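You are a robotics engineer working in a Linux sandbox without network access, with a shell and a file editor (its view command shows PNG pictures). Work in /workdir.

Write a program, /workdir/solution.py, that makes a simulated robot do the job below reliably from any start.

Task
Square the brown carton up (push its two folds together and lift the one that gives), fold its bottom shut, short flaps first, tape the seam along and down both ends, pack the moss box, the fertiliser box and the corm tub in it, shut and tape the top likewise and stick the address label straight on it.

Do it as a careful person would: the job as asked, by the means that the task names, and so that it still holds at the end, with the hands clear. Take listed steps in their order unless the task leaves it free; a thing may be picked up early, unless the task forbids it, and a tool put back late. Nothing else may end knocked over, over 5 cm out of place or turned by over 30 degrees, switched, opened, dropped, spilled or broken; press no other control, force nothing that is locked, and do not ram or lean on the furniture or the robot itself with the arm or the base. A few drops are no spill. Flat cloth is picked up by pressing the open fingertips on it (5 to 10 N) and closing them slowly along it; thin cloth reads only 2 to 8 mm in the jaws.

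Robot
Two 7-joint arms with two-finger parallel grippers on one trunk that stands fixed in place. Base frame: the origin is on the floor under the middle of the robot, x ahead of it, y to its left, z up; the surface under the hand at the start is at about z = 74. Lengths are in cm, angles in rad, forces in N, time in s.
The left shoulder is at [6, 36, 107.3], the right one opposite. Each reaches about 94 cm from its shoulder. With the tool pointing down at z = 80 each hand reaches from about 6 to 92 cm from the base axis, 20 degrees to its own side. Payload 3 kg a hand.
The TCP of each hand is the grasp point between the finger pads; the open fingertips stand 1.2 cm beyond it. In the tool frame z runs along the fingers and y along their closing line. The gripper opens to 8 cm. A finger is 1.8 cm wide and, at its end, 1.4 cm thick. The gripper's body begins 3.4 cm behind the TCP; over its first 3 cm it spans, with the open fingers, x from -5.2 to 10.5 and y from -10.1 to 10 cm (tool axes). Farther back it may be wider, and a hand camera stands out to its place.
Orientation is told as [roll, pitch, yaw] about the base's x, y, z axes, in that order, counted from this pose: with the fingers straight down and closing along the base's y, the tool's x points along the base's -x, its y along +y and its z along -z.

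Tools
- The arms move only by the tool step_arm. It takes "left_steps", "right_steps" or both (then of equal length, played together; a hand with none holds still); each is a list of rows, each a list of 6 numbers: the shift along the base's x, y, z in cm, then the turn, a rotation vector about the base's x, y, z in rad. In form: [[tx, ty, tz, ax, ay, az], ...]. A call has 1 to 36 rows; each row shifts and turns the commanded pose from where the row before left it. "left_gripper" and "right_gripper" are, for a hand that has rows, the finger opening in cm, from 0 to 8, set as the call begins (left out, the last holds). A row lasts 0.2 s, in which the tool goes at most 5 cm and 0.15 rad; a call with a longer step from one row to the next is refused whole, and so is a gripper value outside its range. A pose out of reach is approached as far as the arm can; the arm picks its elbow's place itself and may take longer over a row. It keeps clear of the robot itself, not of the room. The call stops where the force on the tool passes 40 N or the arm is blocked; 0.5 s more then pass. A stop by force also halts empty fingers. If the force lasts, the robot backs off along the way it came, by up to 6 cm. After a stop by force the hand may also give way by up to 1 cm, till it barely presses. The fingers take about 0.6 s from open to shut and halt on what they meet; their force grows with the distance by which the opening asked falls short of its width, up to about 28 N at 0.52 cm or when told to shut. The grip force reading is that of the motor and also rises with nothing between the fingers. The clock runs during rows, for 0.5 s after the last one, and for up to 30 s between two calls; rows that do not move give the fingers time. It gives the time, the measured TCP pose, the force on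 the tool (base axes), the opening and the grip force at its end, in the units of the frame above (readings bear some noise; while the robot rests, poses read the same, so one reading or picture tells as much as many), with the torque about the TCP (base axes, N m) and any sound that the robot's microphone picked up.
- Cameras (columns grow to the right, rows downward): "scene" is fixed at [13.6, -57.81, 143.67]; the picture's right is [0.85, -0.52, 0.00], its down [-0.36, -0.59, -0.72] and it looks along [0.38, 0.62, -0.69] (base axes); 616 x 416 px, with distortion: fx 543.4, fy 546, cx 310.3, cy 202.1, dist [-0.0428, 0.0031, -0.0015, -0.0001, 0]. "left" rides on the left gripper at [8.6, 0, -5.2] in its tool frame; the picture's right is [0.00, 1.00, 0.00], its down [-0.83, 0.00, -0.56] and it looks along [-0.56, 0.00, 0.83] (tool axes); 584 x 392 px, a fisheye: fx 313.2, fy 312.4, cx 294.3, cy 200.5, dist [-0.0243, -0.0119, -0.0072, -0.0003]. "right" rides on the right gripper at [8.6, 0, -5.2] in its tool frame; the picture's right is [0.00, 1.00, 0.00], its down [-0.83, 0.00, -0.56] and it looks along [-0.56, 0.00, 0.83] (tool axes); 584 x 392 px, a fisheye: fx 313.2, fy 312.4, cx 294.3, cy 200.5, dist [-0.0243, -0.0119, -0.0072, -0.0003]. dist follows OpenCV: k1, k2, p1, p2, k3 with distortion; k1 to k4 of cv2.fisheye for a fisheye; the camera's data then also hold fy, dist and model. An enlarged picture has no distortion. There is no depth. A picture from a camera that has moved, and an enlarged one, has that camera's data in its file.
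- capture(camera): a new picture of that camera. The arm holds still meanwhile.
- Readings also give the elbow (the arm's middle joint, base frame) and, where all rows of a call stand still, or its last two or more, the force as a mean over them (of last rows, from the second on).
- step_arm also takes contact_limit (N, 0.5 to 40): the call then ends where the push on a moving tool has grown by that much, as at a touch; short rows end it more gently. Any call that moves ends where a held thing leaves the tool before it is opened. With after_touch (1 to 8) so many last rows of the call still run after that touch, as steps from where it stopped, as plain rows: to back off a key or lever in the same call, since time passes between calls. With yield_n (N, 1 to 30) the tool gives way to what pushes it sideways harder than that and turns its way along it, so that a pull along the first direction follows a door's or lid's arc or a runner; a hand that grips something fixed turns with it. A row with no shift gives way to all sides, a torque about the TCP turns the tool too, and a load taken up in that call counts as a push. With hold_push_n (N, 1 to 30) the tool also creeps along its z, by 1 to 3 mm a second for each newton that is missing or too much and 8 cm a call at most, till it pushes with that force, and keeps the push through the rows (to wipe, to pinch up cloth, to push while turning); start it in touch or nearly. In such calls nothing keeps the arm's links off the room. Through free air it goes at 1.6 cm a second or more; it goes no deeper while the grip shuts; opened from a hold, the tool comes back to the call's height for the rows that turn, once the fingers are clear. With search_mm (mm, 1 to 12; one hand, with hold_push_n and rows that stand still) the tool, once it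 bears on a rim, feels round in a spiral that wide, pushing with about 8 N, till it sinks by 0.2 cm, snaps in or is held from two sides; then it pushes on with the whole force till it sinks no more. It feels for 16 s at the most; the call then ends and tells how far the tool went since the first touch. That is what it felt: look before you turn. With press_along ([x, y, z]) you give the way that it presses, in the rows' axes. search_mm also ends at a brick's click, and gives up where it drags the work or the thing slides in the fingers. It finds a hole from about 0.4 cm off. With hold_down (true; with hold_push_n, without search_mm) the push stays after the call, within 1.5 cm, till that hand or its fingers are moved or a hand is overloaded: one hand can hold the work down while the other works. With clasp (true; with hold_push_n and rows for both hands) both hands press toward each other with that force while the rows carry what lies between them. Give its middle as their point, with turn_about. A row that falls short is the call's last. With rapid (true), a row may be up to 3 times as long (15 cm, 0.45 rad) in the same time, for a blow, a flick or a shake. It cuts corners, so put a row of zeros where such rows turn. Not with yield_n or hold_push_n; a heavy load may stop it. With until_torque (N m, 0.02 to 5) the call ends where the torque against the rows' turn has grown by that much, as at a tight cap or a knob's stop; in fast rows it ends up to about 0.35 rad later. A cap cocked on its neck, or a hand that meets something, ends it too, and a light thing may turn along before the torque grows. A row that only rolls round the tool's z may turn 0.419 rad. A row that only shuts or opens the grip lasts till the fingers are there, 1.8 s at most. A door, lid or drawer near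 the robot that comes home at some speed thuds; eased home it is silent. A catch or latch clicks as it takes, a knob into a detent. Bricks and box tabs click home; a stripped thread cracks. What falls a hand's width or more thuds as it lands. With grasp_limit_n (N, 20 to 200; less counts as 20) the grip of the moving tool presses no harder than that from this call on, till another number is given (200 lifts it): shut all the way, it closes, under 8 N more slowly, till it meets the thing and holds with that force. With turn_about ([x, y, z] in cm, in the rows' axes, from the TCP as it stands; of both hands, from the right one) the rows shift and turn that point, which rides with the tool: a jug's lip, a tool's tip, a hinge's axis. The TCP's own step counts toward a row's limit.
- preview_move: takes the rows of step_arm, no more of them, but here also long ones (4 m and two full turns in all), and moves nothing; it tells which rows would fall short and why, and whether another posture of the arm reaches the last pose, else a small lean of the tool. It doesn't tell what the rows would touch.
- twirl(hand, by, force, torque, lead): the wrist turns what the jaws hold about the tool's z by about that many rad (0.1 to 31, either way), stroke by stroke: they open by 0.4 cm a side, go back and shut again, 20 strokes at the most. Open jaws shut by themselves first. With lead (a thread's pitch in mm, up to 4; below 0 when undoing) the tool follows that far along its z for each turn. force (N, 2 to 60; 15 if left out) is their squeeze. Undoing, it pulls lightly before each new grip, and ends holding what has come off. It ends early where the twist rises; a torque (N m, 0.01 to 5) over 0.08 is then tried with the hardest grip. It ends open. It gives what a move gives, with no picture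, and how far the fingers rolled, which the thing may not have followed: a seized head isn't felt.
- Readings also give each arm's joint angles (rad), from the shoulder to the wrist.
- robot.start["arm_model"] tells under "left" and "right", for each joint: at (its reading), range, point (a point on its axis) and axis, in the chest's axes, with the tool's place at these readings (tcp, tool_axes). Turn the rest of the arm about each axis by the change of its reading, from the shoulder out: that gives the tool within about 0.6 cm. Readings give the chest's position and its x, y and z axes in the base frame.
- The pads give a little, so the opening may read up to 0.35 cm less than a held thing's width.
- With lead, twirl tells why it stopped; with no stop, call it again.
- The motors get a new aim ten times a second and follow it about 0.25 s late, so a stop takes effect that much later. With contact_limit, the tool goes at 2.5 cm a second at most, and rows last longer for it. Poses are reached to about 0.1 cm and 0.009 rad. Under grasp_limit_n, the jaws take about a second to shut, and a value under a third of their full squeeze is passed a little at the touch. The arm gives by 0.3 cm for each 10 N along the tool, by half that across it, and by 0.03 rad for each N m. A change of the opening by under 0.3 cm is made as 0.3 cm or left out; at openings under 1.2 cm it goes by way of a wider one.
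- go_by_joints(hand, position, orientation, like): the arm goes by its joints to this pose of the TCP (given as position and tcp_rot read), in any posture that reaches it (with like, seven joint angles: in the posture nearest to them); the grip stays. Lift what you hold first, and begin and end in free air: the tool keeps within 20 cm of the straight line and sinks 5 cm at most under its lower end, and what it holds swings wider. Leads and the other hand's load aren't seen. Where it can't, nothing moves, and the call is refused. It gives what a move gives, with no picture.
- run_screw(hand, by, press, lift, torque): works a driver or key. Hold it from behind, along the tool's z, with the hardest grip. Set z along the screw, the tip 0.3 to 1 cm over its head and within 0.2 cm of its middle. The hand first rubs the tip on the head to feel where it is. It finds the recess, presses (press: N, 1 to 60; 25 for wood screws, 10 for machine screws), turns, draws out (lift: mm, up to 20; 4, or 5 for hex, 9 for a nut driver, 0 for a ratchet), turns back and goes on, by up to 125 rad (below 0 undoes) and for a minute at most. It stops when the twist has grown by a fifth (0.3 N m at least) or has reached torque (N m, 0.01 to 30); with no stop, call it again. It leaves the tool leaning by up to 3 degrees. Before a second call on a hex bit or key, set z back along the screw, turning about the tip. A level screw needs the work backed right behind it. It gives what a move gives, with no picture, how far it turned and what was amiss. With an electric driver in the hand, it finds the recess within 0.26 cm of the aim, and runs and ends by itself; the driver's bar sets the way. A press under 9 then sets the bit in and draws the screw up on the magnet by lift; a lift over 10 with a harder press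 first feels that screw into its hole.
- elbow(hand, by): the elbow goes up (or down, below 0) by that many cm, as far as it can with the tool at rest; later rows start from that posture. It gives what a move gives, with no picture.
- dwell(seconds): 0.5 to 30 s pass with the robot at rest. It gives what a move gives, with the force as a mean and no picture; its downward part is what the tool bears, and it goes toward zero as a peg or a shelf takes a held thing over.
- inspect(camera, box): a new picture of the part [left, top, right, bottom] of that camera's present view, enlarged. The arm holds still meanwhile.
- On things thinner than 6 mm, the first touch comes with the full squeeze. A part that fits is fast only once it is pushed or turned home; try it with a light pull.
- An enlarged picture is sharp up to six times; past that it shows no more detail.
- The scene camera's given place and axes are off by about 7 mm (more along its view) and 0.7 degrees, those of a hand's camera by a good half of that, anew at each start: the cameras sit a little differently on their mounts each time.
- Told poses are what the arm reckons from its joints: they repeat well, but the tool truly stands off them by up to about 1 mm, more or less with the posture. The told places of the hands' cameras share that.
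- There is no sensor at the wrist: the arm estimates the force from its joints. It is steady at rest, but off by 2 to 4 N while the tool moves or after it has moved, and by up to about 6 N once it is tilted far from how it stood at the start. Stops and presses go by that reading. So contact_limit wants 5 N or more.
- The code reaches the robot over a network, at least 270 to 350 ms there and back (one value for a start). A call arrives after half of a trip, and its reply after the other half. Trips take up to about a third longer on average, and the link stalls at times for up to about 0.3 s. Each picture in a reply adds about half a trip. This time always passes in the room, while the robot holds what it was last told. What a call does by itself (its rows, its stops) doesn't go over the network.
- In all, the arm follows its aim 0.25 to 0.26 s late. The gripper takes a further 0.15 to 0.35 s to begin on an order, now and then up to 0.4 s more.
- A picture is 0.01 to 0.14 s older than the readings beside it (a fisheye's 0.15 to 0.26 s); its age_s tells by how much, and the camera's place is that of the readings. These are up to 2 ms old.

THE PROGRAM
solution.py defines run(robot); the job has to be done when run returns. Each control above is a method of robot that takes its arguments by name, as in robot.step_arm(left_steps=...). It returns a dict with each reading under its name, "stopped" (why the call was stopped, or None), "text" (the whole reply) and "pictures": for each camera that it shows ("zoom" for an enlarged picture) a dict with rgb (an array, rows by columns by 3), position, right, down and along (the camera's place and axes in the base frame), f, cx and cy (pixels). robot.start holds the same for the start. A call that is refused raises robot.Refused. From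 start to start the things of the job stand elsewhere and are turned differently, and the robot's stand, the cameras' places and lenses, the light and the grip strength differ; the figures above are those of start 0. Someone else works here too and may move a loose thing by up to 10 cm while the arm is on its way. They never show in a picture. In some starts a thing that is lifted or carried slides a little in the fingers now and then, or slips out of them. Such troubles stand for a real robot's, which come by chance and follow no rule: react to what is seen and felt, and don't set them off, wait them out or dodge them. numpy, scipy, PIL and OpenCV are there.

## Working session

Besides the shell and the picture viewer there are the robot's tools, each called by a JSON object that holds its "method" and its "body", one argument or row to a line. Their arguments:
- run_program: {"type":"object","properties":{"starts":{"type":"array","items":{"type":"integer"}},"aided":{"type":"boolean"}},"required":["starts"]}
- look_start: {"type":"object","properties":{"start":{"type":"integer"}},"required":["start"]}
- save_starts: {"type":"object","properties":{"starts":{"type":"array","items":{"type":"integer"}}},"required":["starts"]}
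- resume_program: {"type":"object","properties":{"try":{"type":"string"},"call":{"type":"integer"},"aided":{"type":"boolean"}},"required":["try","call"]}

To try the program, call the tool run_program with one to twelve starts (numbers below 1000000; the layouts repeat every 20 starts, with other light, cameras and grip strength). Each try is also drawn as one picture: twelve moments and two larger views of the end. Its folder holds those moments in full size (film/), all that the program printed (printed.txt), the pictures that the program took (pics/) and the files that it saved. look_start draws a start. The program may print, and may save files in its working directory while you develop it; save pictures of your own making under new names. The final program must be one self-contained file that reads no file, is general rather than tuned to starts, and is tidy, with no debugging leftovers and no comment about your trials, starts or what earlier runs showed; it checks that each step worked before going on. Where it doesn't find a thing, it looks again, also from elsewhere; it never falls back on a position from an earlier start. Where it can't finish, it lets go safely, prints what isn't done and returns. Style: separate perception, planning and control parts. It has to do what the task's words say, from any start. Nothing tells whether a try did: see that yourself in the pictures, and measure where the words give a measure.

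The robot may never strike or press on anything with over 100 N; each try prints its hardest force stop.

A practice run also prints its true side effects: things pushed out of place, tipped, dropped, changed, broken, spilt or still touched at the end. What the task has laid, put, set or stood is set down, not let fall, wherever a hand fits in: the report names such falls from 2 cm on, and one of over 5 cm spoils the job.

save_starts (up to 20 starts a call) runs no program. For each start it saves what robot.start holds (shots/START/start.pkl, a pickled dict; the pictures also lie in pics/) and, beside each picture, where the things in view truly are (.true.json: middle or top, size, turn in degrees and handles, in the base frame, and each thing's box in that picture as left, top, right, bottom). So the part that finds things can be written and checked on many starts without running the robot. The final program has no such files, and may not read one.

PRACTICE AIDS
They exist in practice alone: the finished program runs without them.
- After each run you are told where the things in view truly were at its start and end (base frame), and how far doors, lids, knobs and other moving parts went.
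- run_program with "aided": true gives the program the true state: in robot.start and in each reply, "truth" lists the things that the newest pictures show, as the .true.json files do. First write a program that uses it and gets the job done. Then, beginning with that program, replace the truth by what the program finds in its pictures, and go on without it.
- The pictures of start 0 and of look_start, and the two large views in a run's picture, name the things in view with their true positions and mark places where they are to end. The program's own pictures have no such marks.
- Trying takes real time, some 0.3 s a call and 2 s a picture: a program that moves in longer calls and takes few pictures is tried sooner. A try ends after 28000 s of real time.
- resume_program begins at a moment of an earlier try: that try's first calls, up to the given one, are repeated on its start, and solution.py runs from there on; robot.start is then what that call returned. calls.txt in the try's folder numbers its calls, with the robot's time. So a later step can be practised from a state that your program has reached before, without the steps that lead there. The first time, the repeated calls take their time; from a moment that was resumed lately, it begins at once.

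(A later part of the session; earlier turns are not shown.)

```bash
cd /workdir && cat src/32_strokes.py src/34_layout.py
```

```text
# ======================================================================================
# Planning: the strokes of the job
# ======================================================================================

# Joint angles that suit each kind of stroke; the planner starts its search from them.
POSTURE = {
    "overhead": (0.0, 0.0, 0.0, 2.2, 0.0, 1.0, 0.0),
    "slide left": (0.45, 0.6, 0.15, 2.2, 0.0, 0.35, -0.3),
    "slide right": (0.2, 0.5, 0.1, 2.3, 0.0, 0.3, 1.0),
    "flat left": (0.45, 0.6, 0.15, 2.2, 0.0, 0.35, -1.0),
    "flat right": (1.0, 0.6, -0.8, 2.45, 1.3, 0.55, 0.9),
    "end left": (0.3, 0.4, 0.3, 2.2, 1.6, 0.7, 0.7),
    "end right": (0.3, 0.5, -0.6, 2.3, 1.3, 1.4, 0.4),
    "near side": (1.0, 0.1, 0.3, 2.4, -1.4, 1.0, -0.8),
    "far side": (0.2, 0.3, 0.0, 1.8, 0.0, 1.5, -3.0),
    "stand up": (0.7, 0.4, 0.5, 2.35, -1.8, 1.1, -0.5),
    "hold shut": (1.7, 1.3, -1.1, 1.5, 0.6, 1.1, 1.7),
    "tape": (-0.1, 0.7, 0.5, 1.2, 0.4, 2.4, 0.2),
    "clasp left": (0.3, 0.5, 0.3, 2.3, 2.2, 1.2, -0.9),
    "clasp right": (0.1, 0.5, -0.5, 2.4, 1.4, 1.8, -0.8),
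    "spread left": (1.0, 0.1, 0.3, 2.4, -1.0, 1.0, 0.0),
    "pack, camera left": (0.5, 0.4, 0.3, 1.8, -0.1, 1.3, -0.8),
    "pack, camera right": (1.8, 1.1, -1.5, 1.6, 1.1, 1.5, 1.8),
    "take label": (0.3, 0.4, 0.1, 2.3, -2.3, 0.5, -2.1),
    "lay label": (0.8, 0.5, 0.0, 2.0, 1.6, 0.6, -0.6),
    "press label": (0.3, 0.5, -0.6, 2.3, 1.3, 1.4, -2.7),
}
TIP, EDGE, FINGER, CARD = 1.2, 0.85, 1.4, 0.35


def leaning(point, inward, tilt, edge=0.0, camera_up=True):
    """Fingers tilted from the vertical towards inward, with their upper (+) or lower (-) tip edge at the point."""
    fingers, up = sin(tilt) * inward - cos(tilt) * Z, cos(tilt) * inward + sin(tilt) * Z
    return point - TIP * fingers - edge * up, axes_zx(fingers, up if camera_up else -up)


def inwards(thing):
    """The ways towards the middle for the left hand and the right hand."""
    return thing.along, -thing.along


def blend(first, second, part):
    start = first.values()[:3]
    x, y, yaw = start + part * (second.values()[:3] - start)
    return replace(first, x=x, y=y, yaw=yaw)


def drag_pair(flat, height):
    """Both hands' fingertips so far above the flat carton."""
    camera_side = heading(flat.yaw + 225)
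    return [leaning(flat.at(along, 0, TABLE + top + height), camera_side, 0) for along, top in ((-11, 0.9), (11, 1.1))]


def fold_stop(flat, along, tilt=4.0, height=0.25):
    """The left fingertips against the left fold, which has moved on by along."""
    return leaning(flat.at(along - 16.5, 0, TABLE + 0.2 + height), flat.along, tilt, EDGE, camera_up=False)


def fold_lift(flat, along, height):
    """The right fingertips in the right fold, measured from where the left fold lay."""
    return leaning(flat.at(along - 16.5, 0, TABLE + 0.2 + height), -flat.along, 4, EDGE)


def opening_pairs(flat, span):
    """The left fold is pushed along the table while the right one is lifted, so that the walls rise."""
    stages = [(2, 1.4, 4, 0.25), (8, 1.4, 4, 0.25), (12, 1.4, 4, 0.25), (20, 1.1, 4, 0.25), (30, 0.8, 4, 0.35),
              (40, 0.7, 10, 0.7), (50, 0.5, 17, 0.9), (60, 0.3, 23, 1.05), (70, 0.2, 27, 1.15), (79, 0.1, 27, 1.15)]
    return [(fold_stop(flat, 12.9 - 13 * cos(angle) + squeeze / 2, tilt, height),
             fold_lift(flat, span - squeeze / 2, 0.45 + 13 * sin(angle))) for angle, squeeze, tilt, height in stages]


def wall_arc(flat, span, angle, press=0.0):
    """The right fingertips on the upper right fold as the walls swing to this angle."""
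    return fold_lift(flat, span - 13 * cos(79) + 13 * cos(angle), 0.45 + 13 * sin(angle) - press)


def squared(flat):
    return Carton(*flat.at(4.1, 0, 0)[:2], flat.yaw)


def stand_pose(lying, standing, part, lift=0.0):
    """The left hand on the near flap of the left wall, part of the way from lying to standing."""
    now, angle = blend(lying, standing, part), 90 * part
    foot = Carton.MIDDLE[standing.stance] - TABLE + 0.1
    middle = now.at(0, 0, TABLE + Carton.SHORT * cos(angle) + foot * sin(angle) + lift)
    turn = rotation(-now.along, angle)
    tool = rotation(-now.along, angle - 60) @ axes_zy(-Z, now.along)
    return middle + turn @ (-10.17 * now.along - 9.7 * now.side + 2 * Z), tool


def laid_down(standing):
    return Carton(*standing.at(0, 2, 0)[:2], standing.yaw, "lying", ((0, 0, 0, 0), (90, 90, 90, 90)))


def clasp_pair(standing, lying, part, half_width, lift=0.0):
    """The sides of both hands' shut fingertips on the short walls, part of the way from standing to lying."""
    now, angle = blend(standing, lying, part), 90 * part
    middle = now.at(0, 0, TABLE + 11.05 * cos(angle) + Carton.SHORT * sin(angle) + lift)
    point = middle + rotation(-now.along, angle) @ (2.5 * Z - 4 * now.side)
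    pitch, pair = rotation(-now.along, angle - 65), []
    for inward in inwards(now):
        fingers, flank = sin(35) * inward - cos(35) * Z, cos(35) * inward + sin(35) * Z
        position = point - half_width * inward - pitch @ (TIP * fingers + FINGER * flank)
        pair.append((position, pitch @ axes_zx(fingers, now.side)))
    return pair


def flap_pose(hinge, inward, angle, radius, tilt, camera_up=True):
    """Fingertips that roll on a flap's outer face without sliding; their lower edge bears at the radius."""
    along, face = sin(angle) * inward + cos(angle) * Z, sin(angle) * Z - cos(angle) * inward
    if angle > 90 - tilt:
        return leaning(hinge + radius * along + CARD * face, inward, tilt, -EDGE, camera_up)
    if angle >= -tilt:
        return leaning(hinge + (radius + 2 * EDGE) * along + CARD * face, inward, tilt, EDGE, camera_up)
    rim = leaning(hinge + Carton.FLAP * along + CARD * face, inward, tilt, EDGE, camera_up)
    return backed(rim, radius + 2 * EDGE - Carton.FLAP)


def short_flap_pair(carton, angle, radius, tilt, limits=(180, 180)):
    return [flap_pose(carton.middle + 4.2 * Z - 10 * inward, inward, min(angle, limit), radius, tilt)
            for inward, limit in zip(inwards(carton), limits)]


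def short_flap_holder(carton, height, back=3.0):
    """The open right hand with one finger over each short flap."""
    return leaning(carton.middle + (4.55 + height) * Z + back * carton.side, -carton.side, 18, -EDGE, camera_up=False)


def near_flap_pose(carton, angle, radius=3.9):
    tilt = np.interp(angle, [45, 94], [70, 64])
    return flap_pose(carton.middle + 4.55 * Z - 6.5 * carton.side, carton.side, angle, radius, tilt)


def far_flap_pose(carton, angle):
    hinge = carton.middle + 4.55 * Z + 6.5 * carton.side - 3 * carton.along
    return flap_pose(hinge, -carton.side, angle, 3.3, np.interp(angle, [-57, 0], [5, 20]), camera_up=False)


def spread_pair(carton, angle, lift=0.0):
    """Both hands hooked inside the long flaps."""
    pair = []
    for inward, last_tilt in ((carton.side, 18), (-carton.side, 0)):
        along, face = sin(angle) * inward + cos(angle) * Z, cos(angle) * inward - sin(angle) * Z
        point = carton.middle + (4.55 + lift) * Z - 6.5 * inward + 5 * along + 0.2 * face
        pair.append(leaning(point, inward, np.interp(angle, [-80, 0, 22], [last_tilt, 28, 30]), -EDGE, camera_up=False))
    return pair


def seam_point(carton, along, height, side=0.0):
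    return carton.middle + (4.8 + height) * Z + along * carton.along + side * carton.side


def seam_holder(carton, height, tilt=52.0, side=0.0):
    """The open left hand with one finger on each long flap, aslant so that the gun can pass."""
    return leaning(seam_point(carton, 5, height, side), yawed(35) @ carton.side, tilt, -EDGE, camera_up=False)


def end_holder(carton, height, along=-7.5):
    """The open left hand astride the laid tape."""
    return leaning(seam_point(carton, along, height), carton.along, 48, -EDGE)


# The gun is gripped next to its roll, with the hand tilted so that the handle rests against the camera.
GUN_GRIP, GUN_TILT = vec(-4.2, -1.72, 0.0), 17.0
GUN_AXES = np.column_stack([(-cos(GUN_TILT), 0, sin(GUN_TILT)), Y, (-sin(GUN_TILT), 0, -cos(GUN_TILT))])
ROLLER = GUN_AXES @ vec(18.35, -3.28, 0.0)
GUN_BALLS = placed(np.array(
    row_of_balls((-14, -1.7, 0), (-3, -1.7, 0), 1.6, 6) + row_of_balls((14.2, -5, -1.7), (14.2, -5, 1.7), 1.3, 3)
    + row_of_balls((-2, -2, -1.3), (12, -3.5, -1.3), 1.6, 7)
    + [np.r_[point, 2.9] for point in disc(vec(*Gun.HUB, 0), 3)[::3]]), (-GUN_AXES @ GUN_GRIP, GUN_AXES))

# The roller's way as (along, height over the top, the gun's lean): up the left wall, along the seam, down the right wall.
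TAPE_START = [(-15, 7, 21), (-14, -3.6, 21), (-12.3, -3.6, 21)]
TAPE_UP = [(-10.38, -3.6, 21), (-10.38, 0, 21)]
TAPE_CORNER = [(-10.7, 0.5, 21), (-10.5, 0.95, 21), (-9.8, 0.95, 21), (-5.5, 0.95, 21)]
TAPE_ALONG = [(6, 0.95, 21)]
TAPE_DOWN = [(8, 1.0, 35), (9.5, 1.05, 50), (10.3, 1.05, 60), (11, 0.7, 66), (11.3, 0, 70), (11.2, -1, 70),
             (11.15, -4.8, 70)]
TAPE_CUT = [(11.45, -4.8, lean) for lean in (55, 45, 38, 33, 29, 25)]
TAPE_AWAY = [(13, -4.8, 30), (16, -3, 25), (17, 6, 25)]


def gun_grip(gun, height=0.0):
    return gun.at(*GUN_GRIP[:2], 76.9 + height), yawed(gun.yaw) @ GUN_AXES.T


def tape_poses(carton, stations):
    poses = []
    for along, height, lean in stations:
        nose = -cos(lean) * Z - sin(lean) * carton.along
        roll = sin(lean) * Z - cos(lean) * carton.along
        tool = np.column_stack([nose, roll, np.cross(nose, roll)]) @ GUN_AXES.T
        poses.append((seam_point(carton, along, height) - tool @ ROLLER, tool))
    return poses


# Where each of the goods goes: its place along the carton and the height that it rests at.
PACKING = {"moss box": (4.0, 74.8), "fertiliser box": (4.0, 78.8), "corm tub": (-4.0, 74.8)}


def pack_pose(carton, along, z):
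    """The hand over the carton's long axis, its camera over the other half."""
    return carton.at(along, 0, z), axes_zx(-Z, -np.sign(along) * carton.along)


LABEL_BALLS = np.array(row_of_balls((0, 0, 3), (0, 0, 7), 3.2, 3))


def label_grip(label):
    """The jaws, tilted to clear the table, round the end of the label that juts from the feeder."""
    fingers = cos(40) * label.along - sin(40) * Z
    return label.at(-1.43, 0, label.z + 0.4) - (1.35 + TIP) * fingers, axes_zx(fingers, -label.side)


def label_spot(carton):
    """Where the label is to lie: on the near half of the top, along the seam."""
    x, y, z = seam_point(carton, 0, 0, -3.2)
    return Label(x, y, carton.yaw, z)


def label_lay(spot, height=0.0):
    """The held label slants down so that its free third lies on the spot."""
    fingers = cos(46) * spot.along - sin(46) * Z
    return spot.at(1.43, 0, spot.z + height) - 5.1 * fingers, axes_zx(fingers, -spot.side)


def label_press(spot, along, height, tilt=42.0):
    return leaning(spot.at(along, 0, spot.z + height), -spot.along, tilt, -EDGE, camera_up=False)


# ======================================================================================
# Planning: where on the bench to work
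# ======================================================================================

@dataclass
class Stroke:
    """Poses that one hand goes through, for trying a place out."""
    hand: str
    posture: str
    poses: list
    load: np.ndarray = field(default_factory=lambda: np.zeros((0, 4)))

    def balls(self):
        tool = np.vstack([PALM_BALLS, finger_balls(5.0), self.load])
        return np.vstack([placed(tool, pose) for pose in self.poses])


def paired(left, right, pairs):
    return [Stroke(hand, posture, [pair[k] for pair in pairs]) for k, (hand, posture) in enumerate(zip(HANDS, (left, right)))]


def squaring_strokes(flat):
    """Groups of strokes; those of one group go on at the same time."""
    pairs, lying = opening_pairs(flat, 33.0), squared(flat)
    return [paired("flat left", "flat right", [(fold_stop(flat, -1), fold_lift(flat, 34, 0.9))] + pairs[4::2]),
            [Stroke("right", "flat right", [wall_arc(flat, 33.0, 135)])],
            [Stroke("left", "stand up", [backed(stand_pose(lying, lying, 0), back) for back in (5, 0)])]]


def closing_strokes(carton):
    tape = [tape_poses(carton, part) for part in (TAPE_START + TAPE_CORNER[-1:], TAPE_ALONG + TAPE_DOWN[1::2] + TAPE_DOWN[-1:])]
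    return [paired("end left", "end right", [short_flap_pair(carton, *at) for at in ((-25, 3, 60), (120, 3, 46))]),
            [Stroke("left", "near side", [near_flap_pose(carton, angle) for angle in (-60, 0, 94)]),
             Stroke("right", "far side", [short_flap_holder(carton, 0)] + [far_flap_pose(carton, a) for a in (-57, 97)])],
            [Stroke("left", "hold shut", [seam_holder(carton, 0, tilt) for tilt in (52, 32, 12)]),
             Stroke("right", "tape", tape[0], GUN_BALLS)],
            [Stroke("left", "end left", [end_holder(carton, 0)]), Stroke("right", "tape", tape[1], GUN_BALLS)]]


def turning_strokes(carton):
    lying, upright = laid_down(carton), replace(carton, stance="upright")
    pairs = [clasp_pair(carton, lying, part, width, 0.3) for part, width in ((0, 12.5), (0.25, 10), (0.5, 10), (0.75, 10), (1, 12.5))]
    return [paired("clasp left", "clasp right", pairs),
            [Stroke("left", "stand up", [backed(stand_pose(lying, upright, 0), 5)]
                    + [stand_pose(lying, upright, part, 2) for part in (0.25, 0.5, 0.75, 1)])]]


def filling_strokes(carton):
    spot = label_spot(carton)
    return [paired("spread left", "far side", [spread_pair(carton, angle) for angle in (22, -40, -100)]),
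            [Stroke("left", "pack, camera left", [pack_pose(carton, 4, z) for z in (100, 80)])],
            [Stroke("left", "pack, camera right", [pack_pose(carton, -4, z) for z in (100, 80)])],
            [Stroke("left", "lay label", [label_lay(spot)])],
            [Stroke("right", "press label", [label_press(spot, 2.9, 0)])]]


def gun_taking_strokes(carton, gun):
    return [[Stroke("left", "hold shut", [seam_holder(carton, 0, 12)]),
             Stroke("right", "overhead", [gun_grip(gun, height) for height in (0, 9)])]]


def reach_merit(planner, groups):
    """The least comfort of the arms over the groups of strokes."""
    least, loads = 9.0, dict(planner.load)
    for group in groups:
        outlines = []
        for stroke in group:
            planner.load[stroke.hand] = stroke.load
            track, merit = planner.follow(stroke.hand, stroke.poses, vec(*POSTURE[stroke.posture]))
            least = min(least, merit)
            if track:
                outlines.append([planner.balls(stroke.hand, q) for q in track])
        if len(outlines) == 2:
            left, right = outlines
            pairs = zip(left, right) if len(left) == len(right) else [(left[0], balls) for balls in right]
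            least = min(least, *[gap_between(*pair) - 1 for pair in pairs])
    planner.load = loads
    return least


def at_places(balls, places):
    """Balls given in a thing's own axes, for each place (x, y, yaw)."""
    c, s = np.cos(np.radians(places[:, 2:])), np.sin(np.radians(places[:, 2:]))
    x, y, z, radius = balls.T
    return np.stack(np.broadcast_arrays(places[:, :1] + c * x - s * y, places[:, 1:2] + s * x + c * y, z, radius), -1)


def gaps_at(balls, places, boxes):
    """For each place: the gap from the balls to the boxes, which are less sure sideways than in height."""
    boxes = [box.widened() for box in boxes]
    top = max(box.corners()[:, 2].max() for box in boxes)
    balls = balls[balls[:, 2] - balls[:, 3] < top + 4]
    if len(balls) == 0:
        return np.full(len(places), 99.0)
    return np.concatenate([gap_to_boxes(at_places(balls, part), boxes)
                           for part in np.array_split(places, len(places) // 100 + 1)])


def slab_balls(length, width, z):
    """Points that cover a level rectangle."""
    xs, ys = [np.linspace(-size / 2, size / 2, int(size / 2.5) + 2) for size in (length, width)]
    points = level_grid(xs, ys, z).reshape(-1, 3)
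    return np.c_[points, np.zeros(len(points))]


class Stage:
    """A part of the job that is done in one place: its strokes and the room that the carton takes."""

    def __init__(self, thing, strokes, body, footprint, packed=False):
        self.thing, self.strokes, self.footprint = thing, strokes, footprint
        own = [stroke for group in strokes(thing(0, 0, 0)) for stroke in group]
        self.bare = np.vstack([body] + [stroke.balls() for stroke in own if len(stroke.load) == 0])
        self.all = np.vstack([self.bare] + [stroke.balls() for stroke in own if len(stroke.load)])
        self.beside_goods = body if packed else self.all

    def room(self, world, places):
        """For each place: the gap to what cannot be put aside, less any overhang of the table's edge."""
        support = world.bench.inside(at_places(self.footprint, places)).min(axis=1)
        gaps = [gaps_at(self.all, places, [box]) for box in world.fixed_boxes()]
        return np.minimum.reduce(gaps + [gaps_at(self.bare, places, world.gun.boxes()), support])

    def crowding(self, goods, places):
        """For each place: how many of the goods are in the way."""
        return sum(gaps_at(self.beside_goods, places, article.boxes()) < GOODS_GAP for article in goods)

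    def occupied(self, thing):
        return at_places(self.beside_goods, thing.values()[None, :3])[0]


GOODS_GAP, CROWDING = 0.5, 1.0
SQUARING = Stage(FlatCarton, squaring_strokes, slab_balls(FlatCarton.LENGTH, FlatCarton.WIDTH, TABLE + 0.6),
                 slab_balls(FlatCarton.LENGTH, 9, TABLE))
BOTTOM = Stage(lambda x, y, yaw: Carton(x, y, yaw, "on flaps"),
               lambda carton: closing_strokes(carton) + turning_strokes(carton),
               slab_balls(21, 25, TABLE + 1), slab_balls(21, 15, TABLE))
TOP = Stage(lambda x, y, yaw: Carton(x, y, yaw, "upright"),
            lambda carton: filling_strokes(carton) + closing_strokes(carton),
            np.vstack([slab_balls(21, 15, TABLE + 1), slab_balls(21, 27, TABLE + 8)]), slab_balls(21, 15, TABLE), True)


def place_grid(world, yaws):
    """Places between the gun and the feeder, and how much each strays from the handiest one."""
    xs, ys = np.arange(36.0, 68, 1.5), np.arange(world.gun.y + 18, world.feeder.y - 15, 1.5)
    places = np.stack(np.meshgrid(xs, ys, yaws), -1).reshape(-1, 3)
    return places, (((places - [51, -18, -91]) / [9, 14, 12]) ** 2).sum(axis=1)


def best_place(places, scores, correction, trials=40):
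    """The place with the best score after a correction (never above zero) that is costly to work out."""
    best, top = None, -np.inf
    for k in np.argsort(-scores)[:trials]:
        if scores[k] > top + 0.1:
            score = scores[k] + correction(places[k])
            if score > top:
                best, top = places[k], score
    return best


def ease(gap):
    """Worth of a gap: each cm counts for much while it is tight and for nothing once it is ample."""
    return np.interp(gap, [-20, 0.3, 1.1, 3.0], [-90, -2.0, -0.35, 0.0])


def choose_work_place(planner, world, stage, goods):
    places, stray = place_grid(world, np.arange(-106.0, -70, 5))
    scores = ease(stage.room(world, places)) - CROWDING * stage.crowding(goods, places) - stray

    def correction(place):
        carton = stage.thing(*place)
        return ease(reach_merit(planner, stage.strokes(carton) + gun_taking_strokes(carton, world.gun)))
    return stage.thing(*best_place(places, scores, correction))


DRAG_BALLS = np.vstack([slab_balls(FlatCarton.LENGTH, FlatCarton.WIDTH, TABLE + 0.6)] + [
    Stroke(hand, "", [pose]).balls() for hand, pose in zip(HANDS, drag_pair(FlatCarton(0, 0, 0), 0))])


def drag_track(world, goal):
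    """Places through which the flat carton is best slid to the goal, and the worth of that way."""
    start, fixed = world.carton.values(), world.fixed_boxes() + world.gun.boxes()
    if np.allclose(start, goal):
        return start[None], 0.0
    vias = [np.r_[start[:2] + reach * heading(way)[:2], start[2] + part * (goal[2] - start[2])]
            for reach in (4, 8) for way in range(0, 360, 45) for part in (0, 0.5)]
    options = []
    for via in [(start + goal) / 2] + vias:
        track = np.vstack([np.linspace(start, via, 7), np.linspace(via, goal, 7)[1:]])
        gaps = gaps_at(DRAG_BALLS, track, fixed)
        support = world.bench.inside(at_places(SQUARING.footprint, track)).min(axis=1)
        squeeze = min(0.0, (gaps[1:] - np.minimum(gaps[0] + 0.3 * np.arange(1, 13), 1.5)).min())
        overhang = min(0.0, support.min() - min(support[0], 0.0))
        in_way = sum(gaps_at(DRAG_BALLS, track, a.boxes()).min() < GOODS_GAP for a in world.goods.values())
        length = np.linalg.norm(np.diff(track[:, :2], axis=0), axis=1).sum()
        options.append((2 * squeeze + overhang - 0.5 * CROWDING * in_way - 0.02 * length - 0.4, len(options), track))
    worth, _, track = max(options)
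    return track, worth


def choose_squaring_track(planner, world):
    """The way of the flat carton to where it is squared; a single place if it can stay."""
    places, stray = place_grid(world, np.arange(-106.0, -60, 5))
    here = world.carton.values()
    places, stray = np.vstack([here, places]), np.r_[(((here - [51, -18, -91]) / [9, 14, 12]) ** 2).sum(), stray]
    scores = ease(SQUARING.room(world, places)) - CROWDING * SQUARING.crowding(world.goods.values(), places) - 0.4 * stray
    scores[0] += 0.4

    def correction(place):
        return ease(reach_merit(planner, squaring_strokes(FlatCarton(*place)))) + min(0.0, drag_track(world, place)[1] + 0.4)
    return drag_track(world, best_place(places, scores, correction))[0]


GRIP_DEPTH = 1.3


@dataclass
class Grip:
    """How an article is held: the tool's pose and the width between the jaws."""
    pose: tuple
    width: float

    @property
    def opening(self):
        return min(8.0, self.width + 2.4)

    def load(self, article):
        """The held article as balls in the tool's axes."""
        length, height = max(article.size[:2]), article.size[2]
        radius = math.hypot(min(article.size[:2]), height) / 2
        reach = max(0.0, length / 2 - radius + 0.5) * (Y if self.width == length else X)
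        middle = (TIP - GRIP_DEPTH + height / 2) * Z
        return np.array(row_of_balls(middle - reach, middle + reach, radius, 3))


def grip_options(article):
    """(drawback, grip) for the ways in which the left hand can take the article from above."""
    if article.round:
        ways = [(yaw, article.size[1], 0.0) for yaw in range(0, 360, 30)]
    else:
        ways = [(article.yaw + turn, article.size[1], 0.0) for turn in (0, 180)]
        ways += [(article.yaw + turn, article.size[0], 1.3) for turn in (90, 270) if article.size[0] < 7.2]
    for yaw, width, drawback in ways:
        for roll in (0, -6, 6, -12, 12):
            tool = rotation(heading(yaw), roll) @ axes_zx(-Z, heading(yaw))
            pose = article.at(0, 0, article.top - GRIP_DEPTH) - TIP * tool[:, 2], tool
            yield drawback + abs(roll) / 10 + abs(wrap(yaw - 165)) / 300, Grip(pose, width)


def choose_grip(article, boxes, width=None):
    """The best grip among the boxes, of the given width if any, and its worth."""
    options = []
    for drawback, grip in grip_options(article):
        if width not in (None, grip.width):
            continue
        balls = np.vstack([PALM_BALLS, finger_balls(grip.opening)])
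        gap = float(gap_to_boxes(placed(balls, grip.pose), [box.widened() for box in boxes]))
        options.append((ease(2 * gap + 0.5) - drawback, len(options), grip))
    worth, _, grip = max(options)
    return grip, worth


def free_spot(planner, world, article, occupied):
    """The article moved to a near spot that is clear of the occupied balls and leaves room to grip it."""
    boxes, shoulder = world.boxes(without=article), planner.arms["left"].points[0]
    xs, ys = np.arange(26.0, 76), np.arange(world.feeder.y - 32, world.feeder.y + 14)
    places = np.stack(np.meshgrid(xs, ys, [0] if article.round else np.arange(0, 180, 30)), -1).reshape(-1, 3)
    foot = slab_balls(*article.size[:2], TABLE + 1)
    places = places[(world.bench.inside(at_places(foot, places)).min(axis=1) > 1.0) & (gaps_at(foot, places, boxes) > 0.5)
                    & (np.linalg.norm(places[:, :2] - shoulder[:2], axis=1) < 73)]
    low = occupied[occupied[:, 2] - occupied[:, 3] < article.top + 2]
    gaps = np.array([gap_to_boxes(low, [article.moved(place).boxes()[0].widened()]) for place in places])
    if len(places) == 0 or gaps.max() < GOODS_GAP:
        return article
    scores = ease(2 * gaps) - np.linalg.norm(places[:, :2] - article.values()[:2], axis=1) / 40
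    return article.moved(best_place(places, scores, lambda place: choose_grip(article.moved(place), boxes)[1], 300))
```

```bash
cd /workdir && cat src/40_hands.py
```

```text
# ======================================================================================
# Control: the hands
# ======================================================================================

class Hands:
    """Moves the two arms and keeps their latest readings."""

    def __init__(self, robot):
        self.robot = robot
        self.reading = robot.start
        self.planner = Planner(robot.start)
        self.aim = {hand: self.pose(hand) for hand in HANDS}
        self.sounds = []

    def pose(self, hand):
        turn = Rotation.from_euler("xyz", self.reading[hand + "_tcp_rot"]).as_matrix()
        return vec(*self.reading[hand + "_position"]), turn @ TOOL_DOWN

    def joints(self, hand):
        return vec(*self.reading[hand + "_joint angles"])

    def force(self, hand):
        return vec(*self.reading[hand + "_ft_force"])

    def opening(self, hand):
        return self.reading[hand + "_opening"]

    def balls(self, hand):
        return self.planner.balls(hand, self.joints(hand))

    def _note(self, reply):
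        self.reading = reply
        for hand in HANDS:
            self.planner.opening[hand] = self.opening(hand)
        for line in reply["text"].splitlines():
            if line.startswith("heard:"):
                self.sounds += [word.strip() for word in line[len("heard:"):].split(",")]

    def wait(self, seconds):
        self._note(self.robot.dwell(seconds=seconds))

    def _rows(self, paths, step, turn):
        rows = {hand: [] for hand in paths}
        paths = {hand: [self.aim[hand]] + path for hand, path in paths.items()}
        for i in range(max(map(len, paths.values())) - 1):
            legs = {}
            for hand, path in paths.items():
                a, b = path[min(i, len(path) - 1)], path[min(i + 1, len(path) - 1)]
                legs[hand] = np.r_[b[0] - a[0], turn_between(a[1], b[1])]
            size = max(max(np.linalg.norm(leg[:3]) / step, np.linalg.norm(leg[3:]) / turn) for leg in legs.values())
            count = max(1, math.ceil(size - 1e-6))
            for hand, leg in legs.items():
                rows[hand] += [(leg / count).tolist()] * count
        return rows

    def move(self, paths, step=4.0, turn=0.13, grip=None, **options):
        """Plays {hand: poses} together; step (cm) and turn (rad) are the most for one row.

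        With a contact_limit it tells whether the hand touched something.
        """
        rows = self._rows(paths, step, turn)
        if grip is not None:
            options.update({hand + "_gripper": grip for hand in paths})
        for first in range(0, len(next(iter(rows.values()))), 36):
            steps = {hand + "_steps": rows[hand][first:first + 36] for hand in rows}
            self._note(self.robot.step_arm(**steps, **options))
            if self.reading["stopped"]:
                self.aim.update({hand: self.pose(hand) for hand in paths})
                if "contact_limit" in options:
                    return True
                raise Trouble("a move was stopped: " + self.reading["stopped"])
        for hand, path in paths.items():
            self.aim[hand], (position, axes) = path[-1], self.pose(hand)
            give = 1.2 + np.linalg.norm(self.force(hand)) / 15
            twist = np.linalg.norm(turn_between(axes, path[-1][1]))
            if np.linalg.norm(position - path[-1][0]) > give or twist > 0.1:
                self.aim[hand] = self.pose(hand)
                raise Trouble("the %s hand fell short of its aim" % hand)
        return False

    def go(self, hand, *poses, **options):
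        return self.move({hand: list(poses)}, **options)

    def both(self, *pairs, **options):
        """Plays (left pose, right pose) pairs."""
        return self.move({hand: [pair[k] for pair in pairs] for k, hand in enumerate(HANDS)}, **options)

    def grip(self, hand, opening, **options):
        self.go(hand, *[self.aim[hand]] * 6, grip=opening, **options)

    def travel(self, hand, poses, posture):
        """Goes round all obstacles to the first pose, in a posture that suits the poses after it too."""
        start = self.joints(hand)
        for q in self.planner.way(hand, start, poses, [vec(*posture), start], self.balls(other(hand))):
            self._swing(hand, q)
        if np.linalg.norm(self.aim[hand][0] - poses[0][0]) > 0.8:
            self.go(hand, poses[0])

    def park(self, hand, y):
        """Takes the hand up and to its own side of y, out of the other hand's way."""
        position = vec(38, y + (33 if hand == "left" else -33), 112)
        if np.linalg.norm(self.aim[hand][0] - position) > 3:
            self.travel(hand, [(position, TOOL_DOWN)], POSTURE["overhead"])

    def _swing(self, hand, q):
        arm = self.planner.arms[hand]
        position, axes = arm.pose(q)
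        angles = Rotation.from_matrix(axes @ TOOL_DOWN.T).as_euler("xyz")
        try:
            self._note(self.robot.go_by_joints(hand=hand, position=position.tolist(),
                                               orientation=angles.tolist(), like=q.tolist()))
        except self.robot.Refused:
            start = self.joints(hand)
            count = int(np.abs(q - start).max() / 0.12) + 2
            self.go(hand, *[arm.pose(between) for between in np.linspace(start, q, count)[1:]])
            return
        self.aim[hand] = self.pose(hand)
        if self.reading["stopped"]:
            raise Trouble("a move was stopped: " + self.reading["stopped"])

    def shoot(self, hand):
        """A picture from the hand's camera, with what is needed to place it."""
        picture = self.robot.capture(camera=hand)["pictures"][hand]
        return Shot(hand, picture, self.pose(hand), self.opening(hand), self.balls(other(hand)))


class Eyes:
    """Takes the hand cameras to viewpoints and turns their pictures into views."""

    def __init__(self, hands):
        self.hands = hands
        self.mounts, self.tables = {}, {}

    def _shots(self, hand, viewpoints):
        shots = []
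        for pose in viewpoints:
            try:
                self.hands.travel(hand, [pose], POSTURE["overhead"])
            except NoWay:
                continue
            shots.append(self.hands.shoot(hand))
        return shots

    def _view(self, shot):
        return View(shot, self.mounts[shot.hand], self.tables[shot.hand])

    def survey(self, offset):
        """Views of the whole bench, which also tell how the cameras sit and how they show the table."""
        viewpoints = {hand: [shifted(pose, offset) for pose in survey_viewpoints(hand)] for hand in HANDS}
        self.hands.travel("right", viewpoints["right"][-1:], POSTURE["overhead"])
        shots = {"left": self._shots("left", viewpoints["left"]), "right": self._shots("right", viewpoints["right"][::-1])}
        if min(map(len, shots.values())) < 3:
            raise Trouble("the bench could not be looked over")
        self.mounts = find_mounts(shots["left"] + shots["right"])
        self.tables = {hand: table_tints(shots[hand]) for hand in HANDS}
        return [self._view(shot) for hand in HANDS for shot in shots[hand]]

    def look(self, hand, *viewpoints):
        """Views from those of the viewpoints that can be reached; without any, from where the hand is."""
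        shots = self._shots(hand, viewpoints) if viewpoints else [self.hands.shoot(hand)]
        return [self._view(shot) for shot in shots]
```

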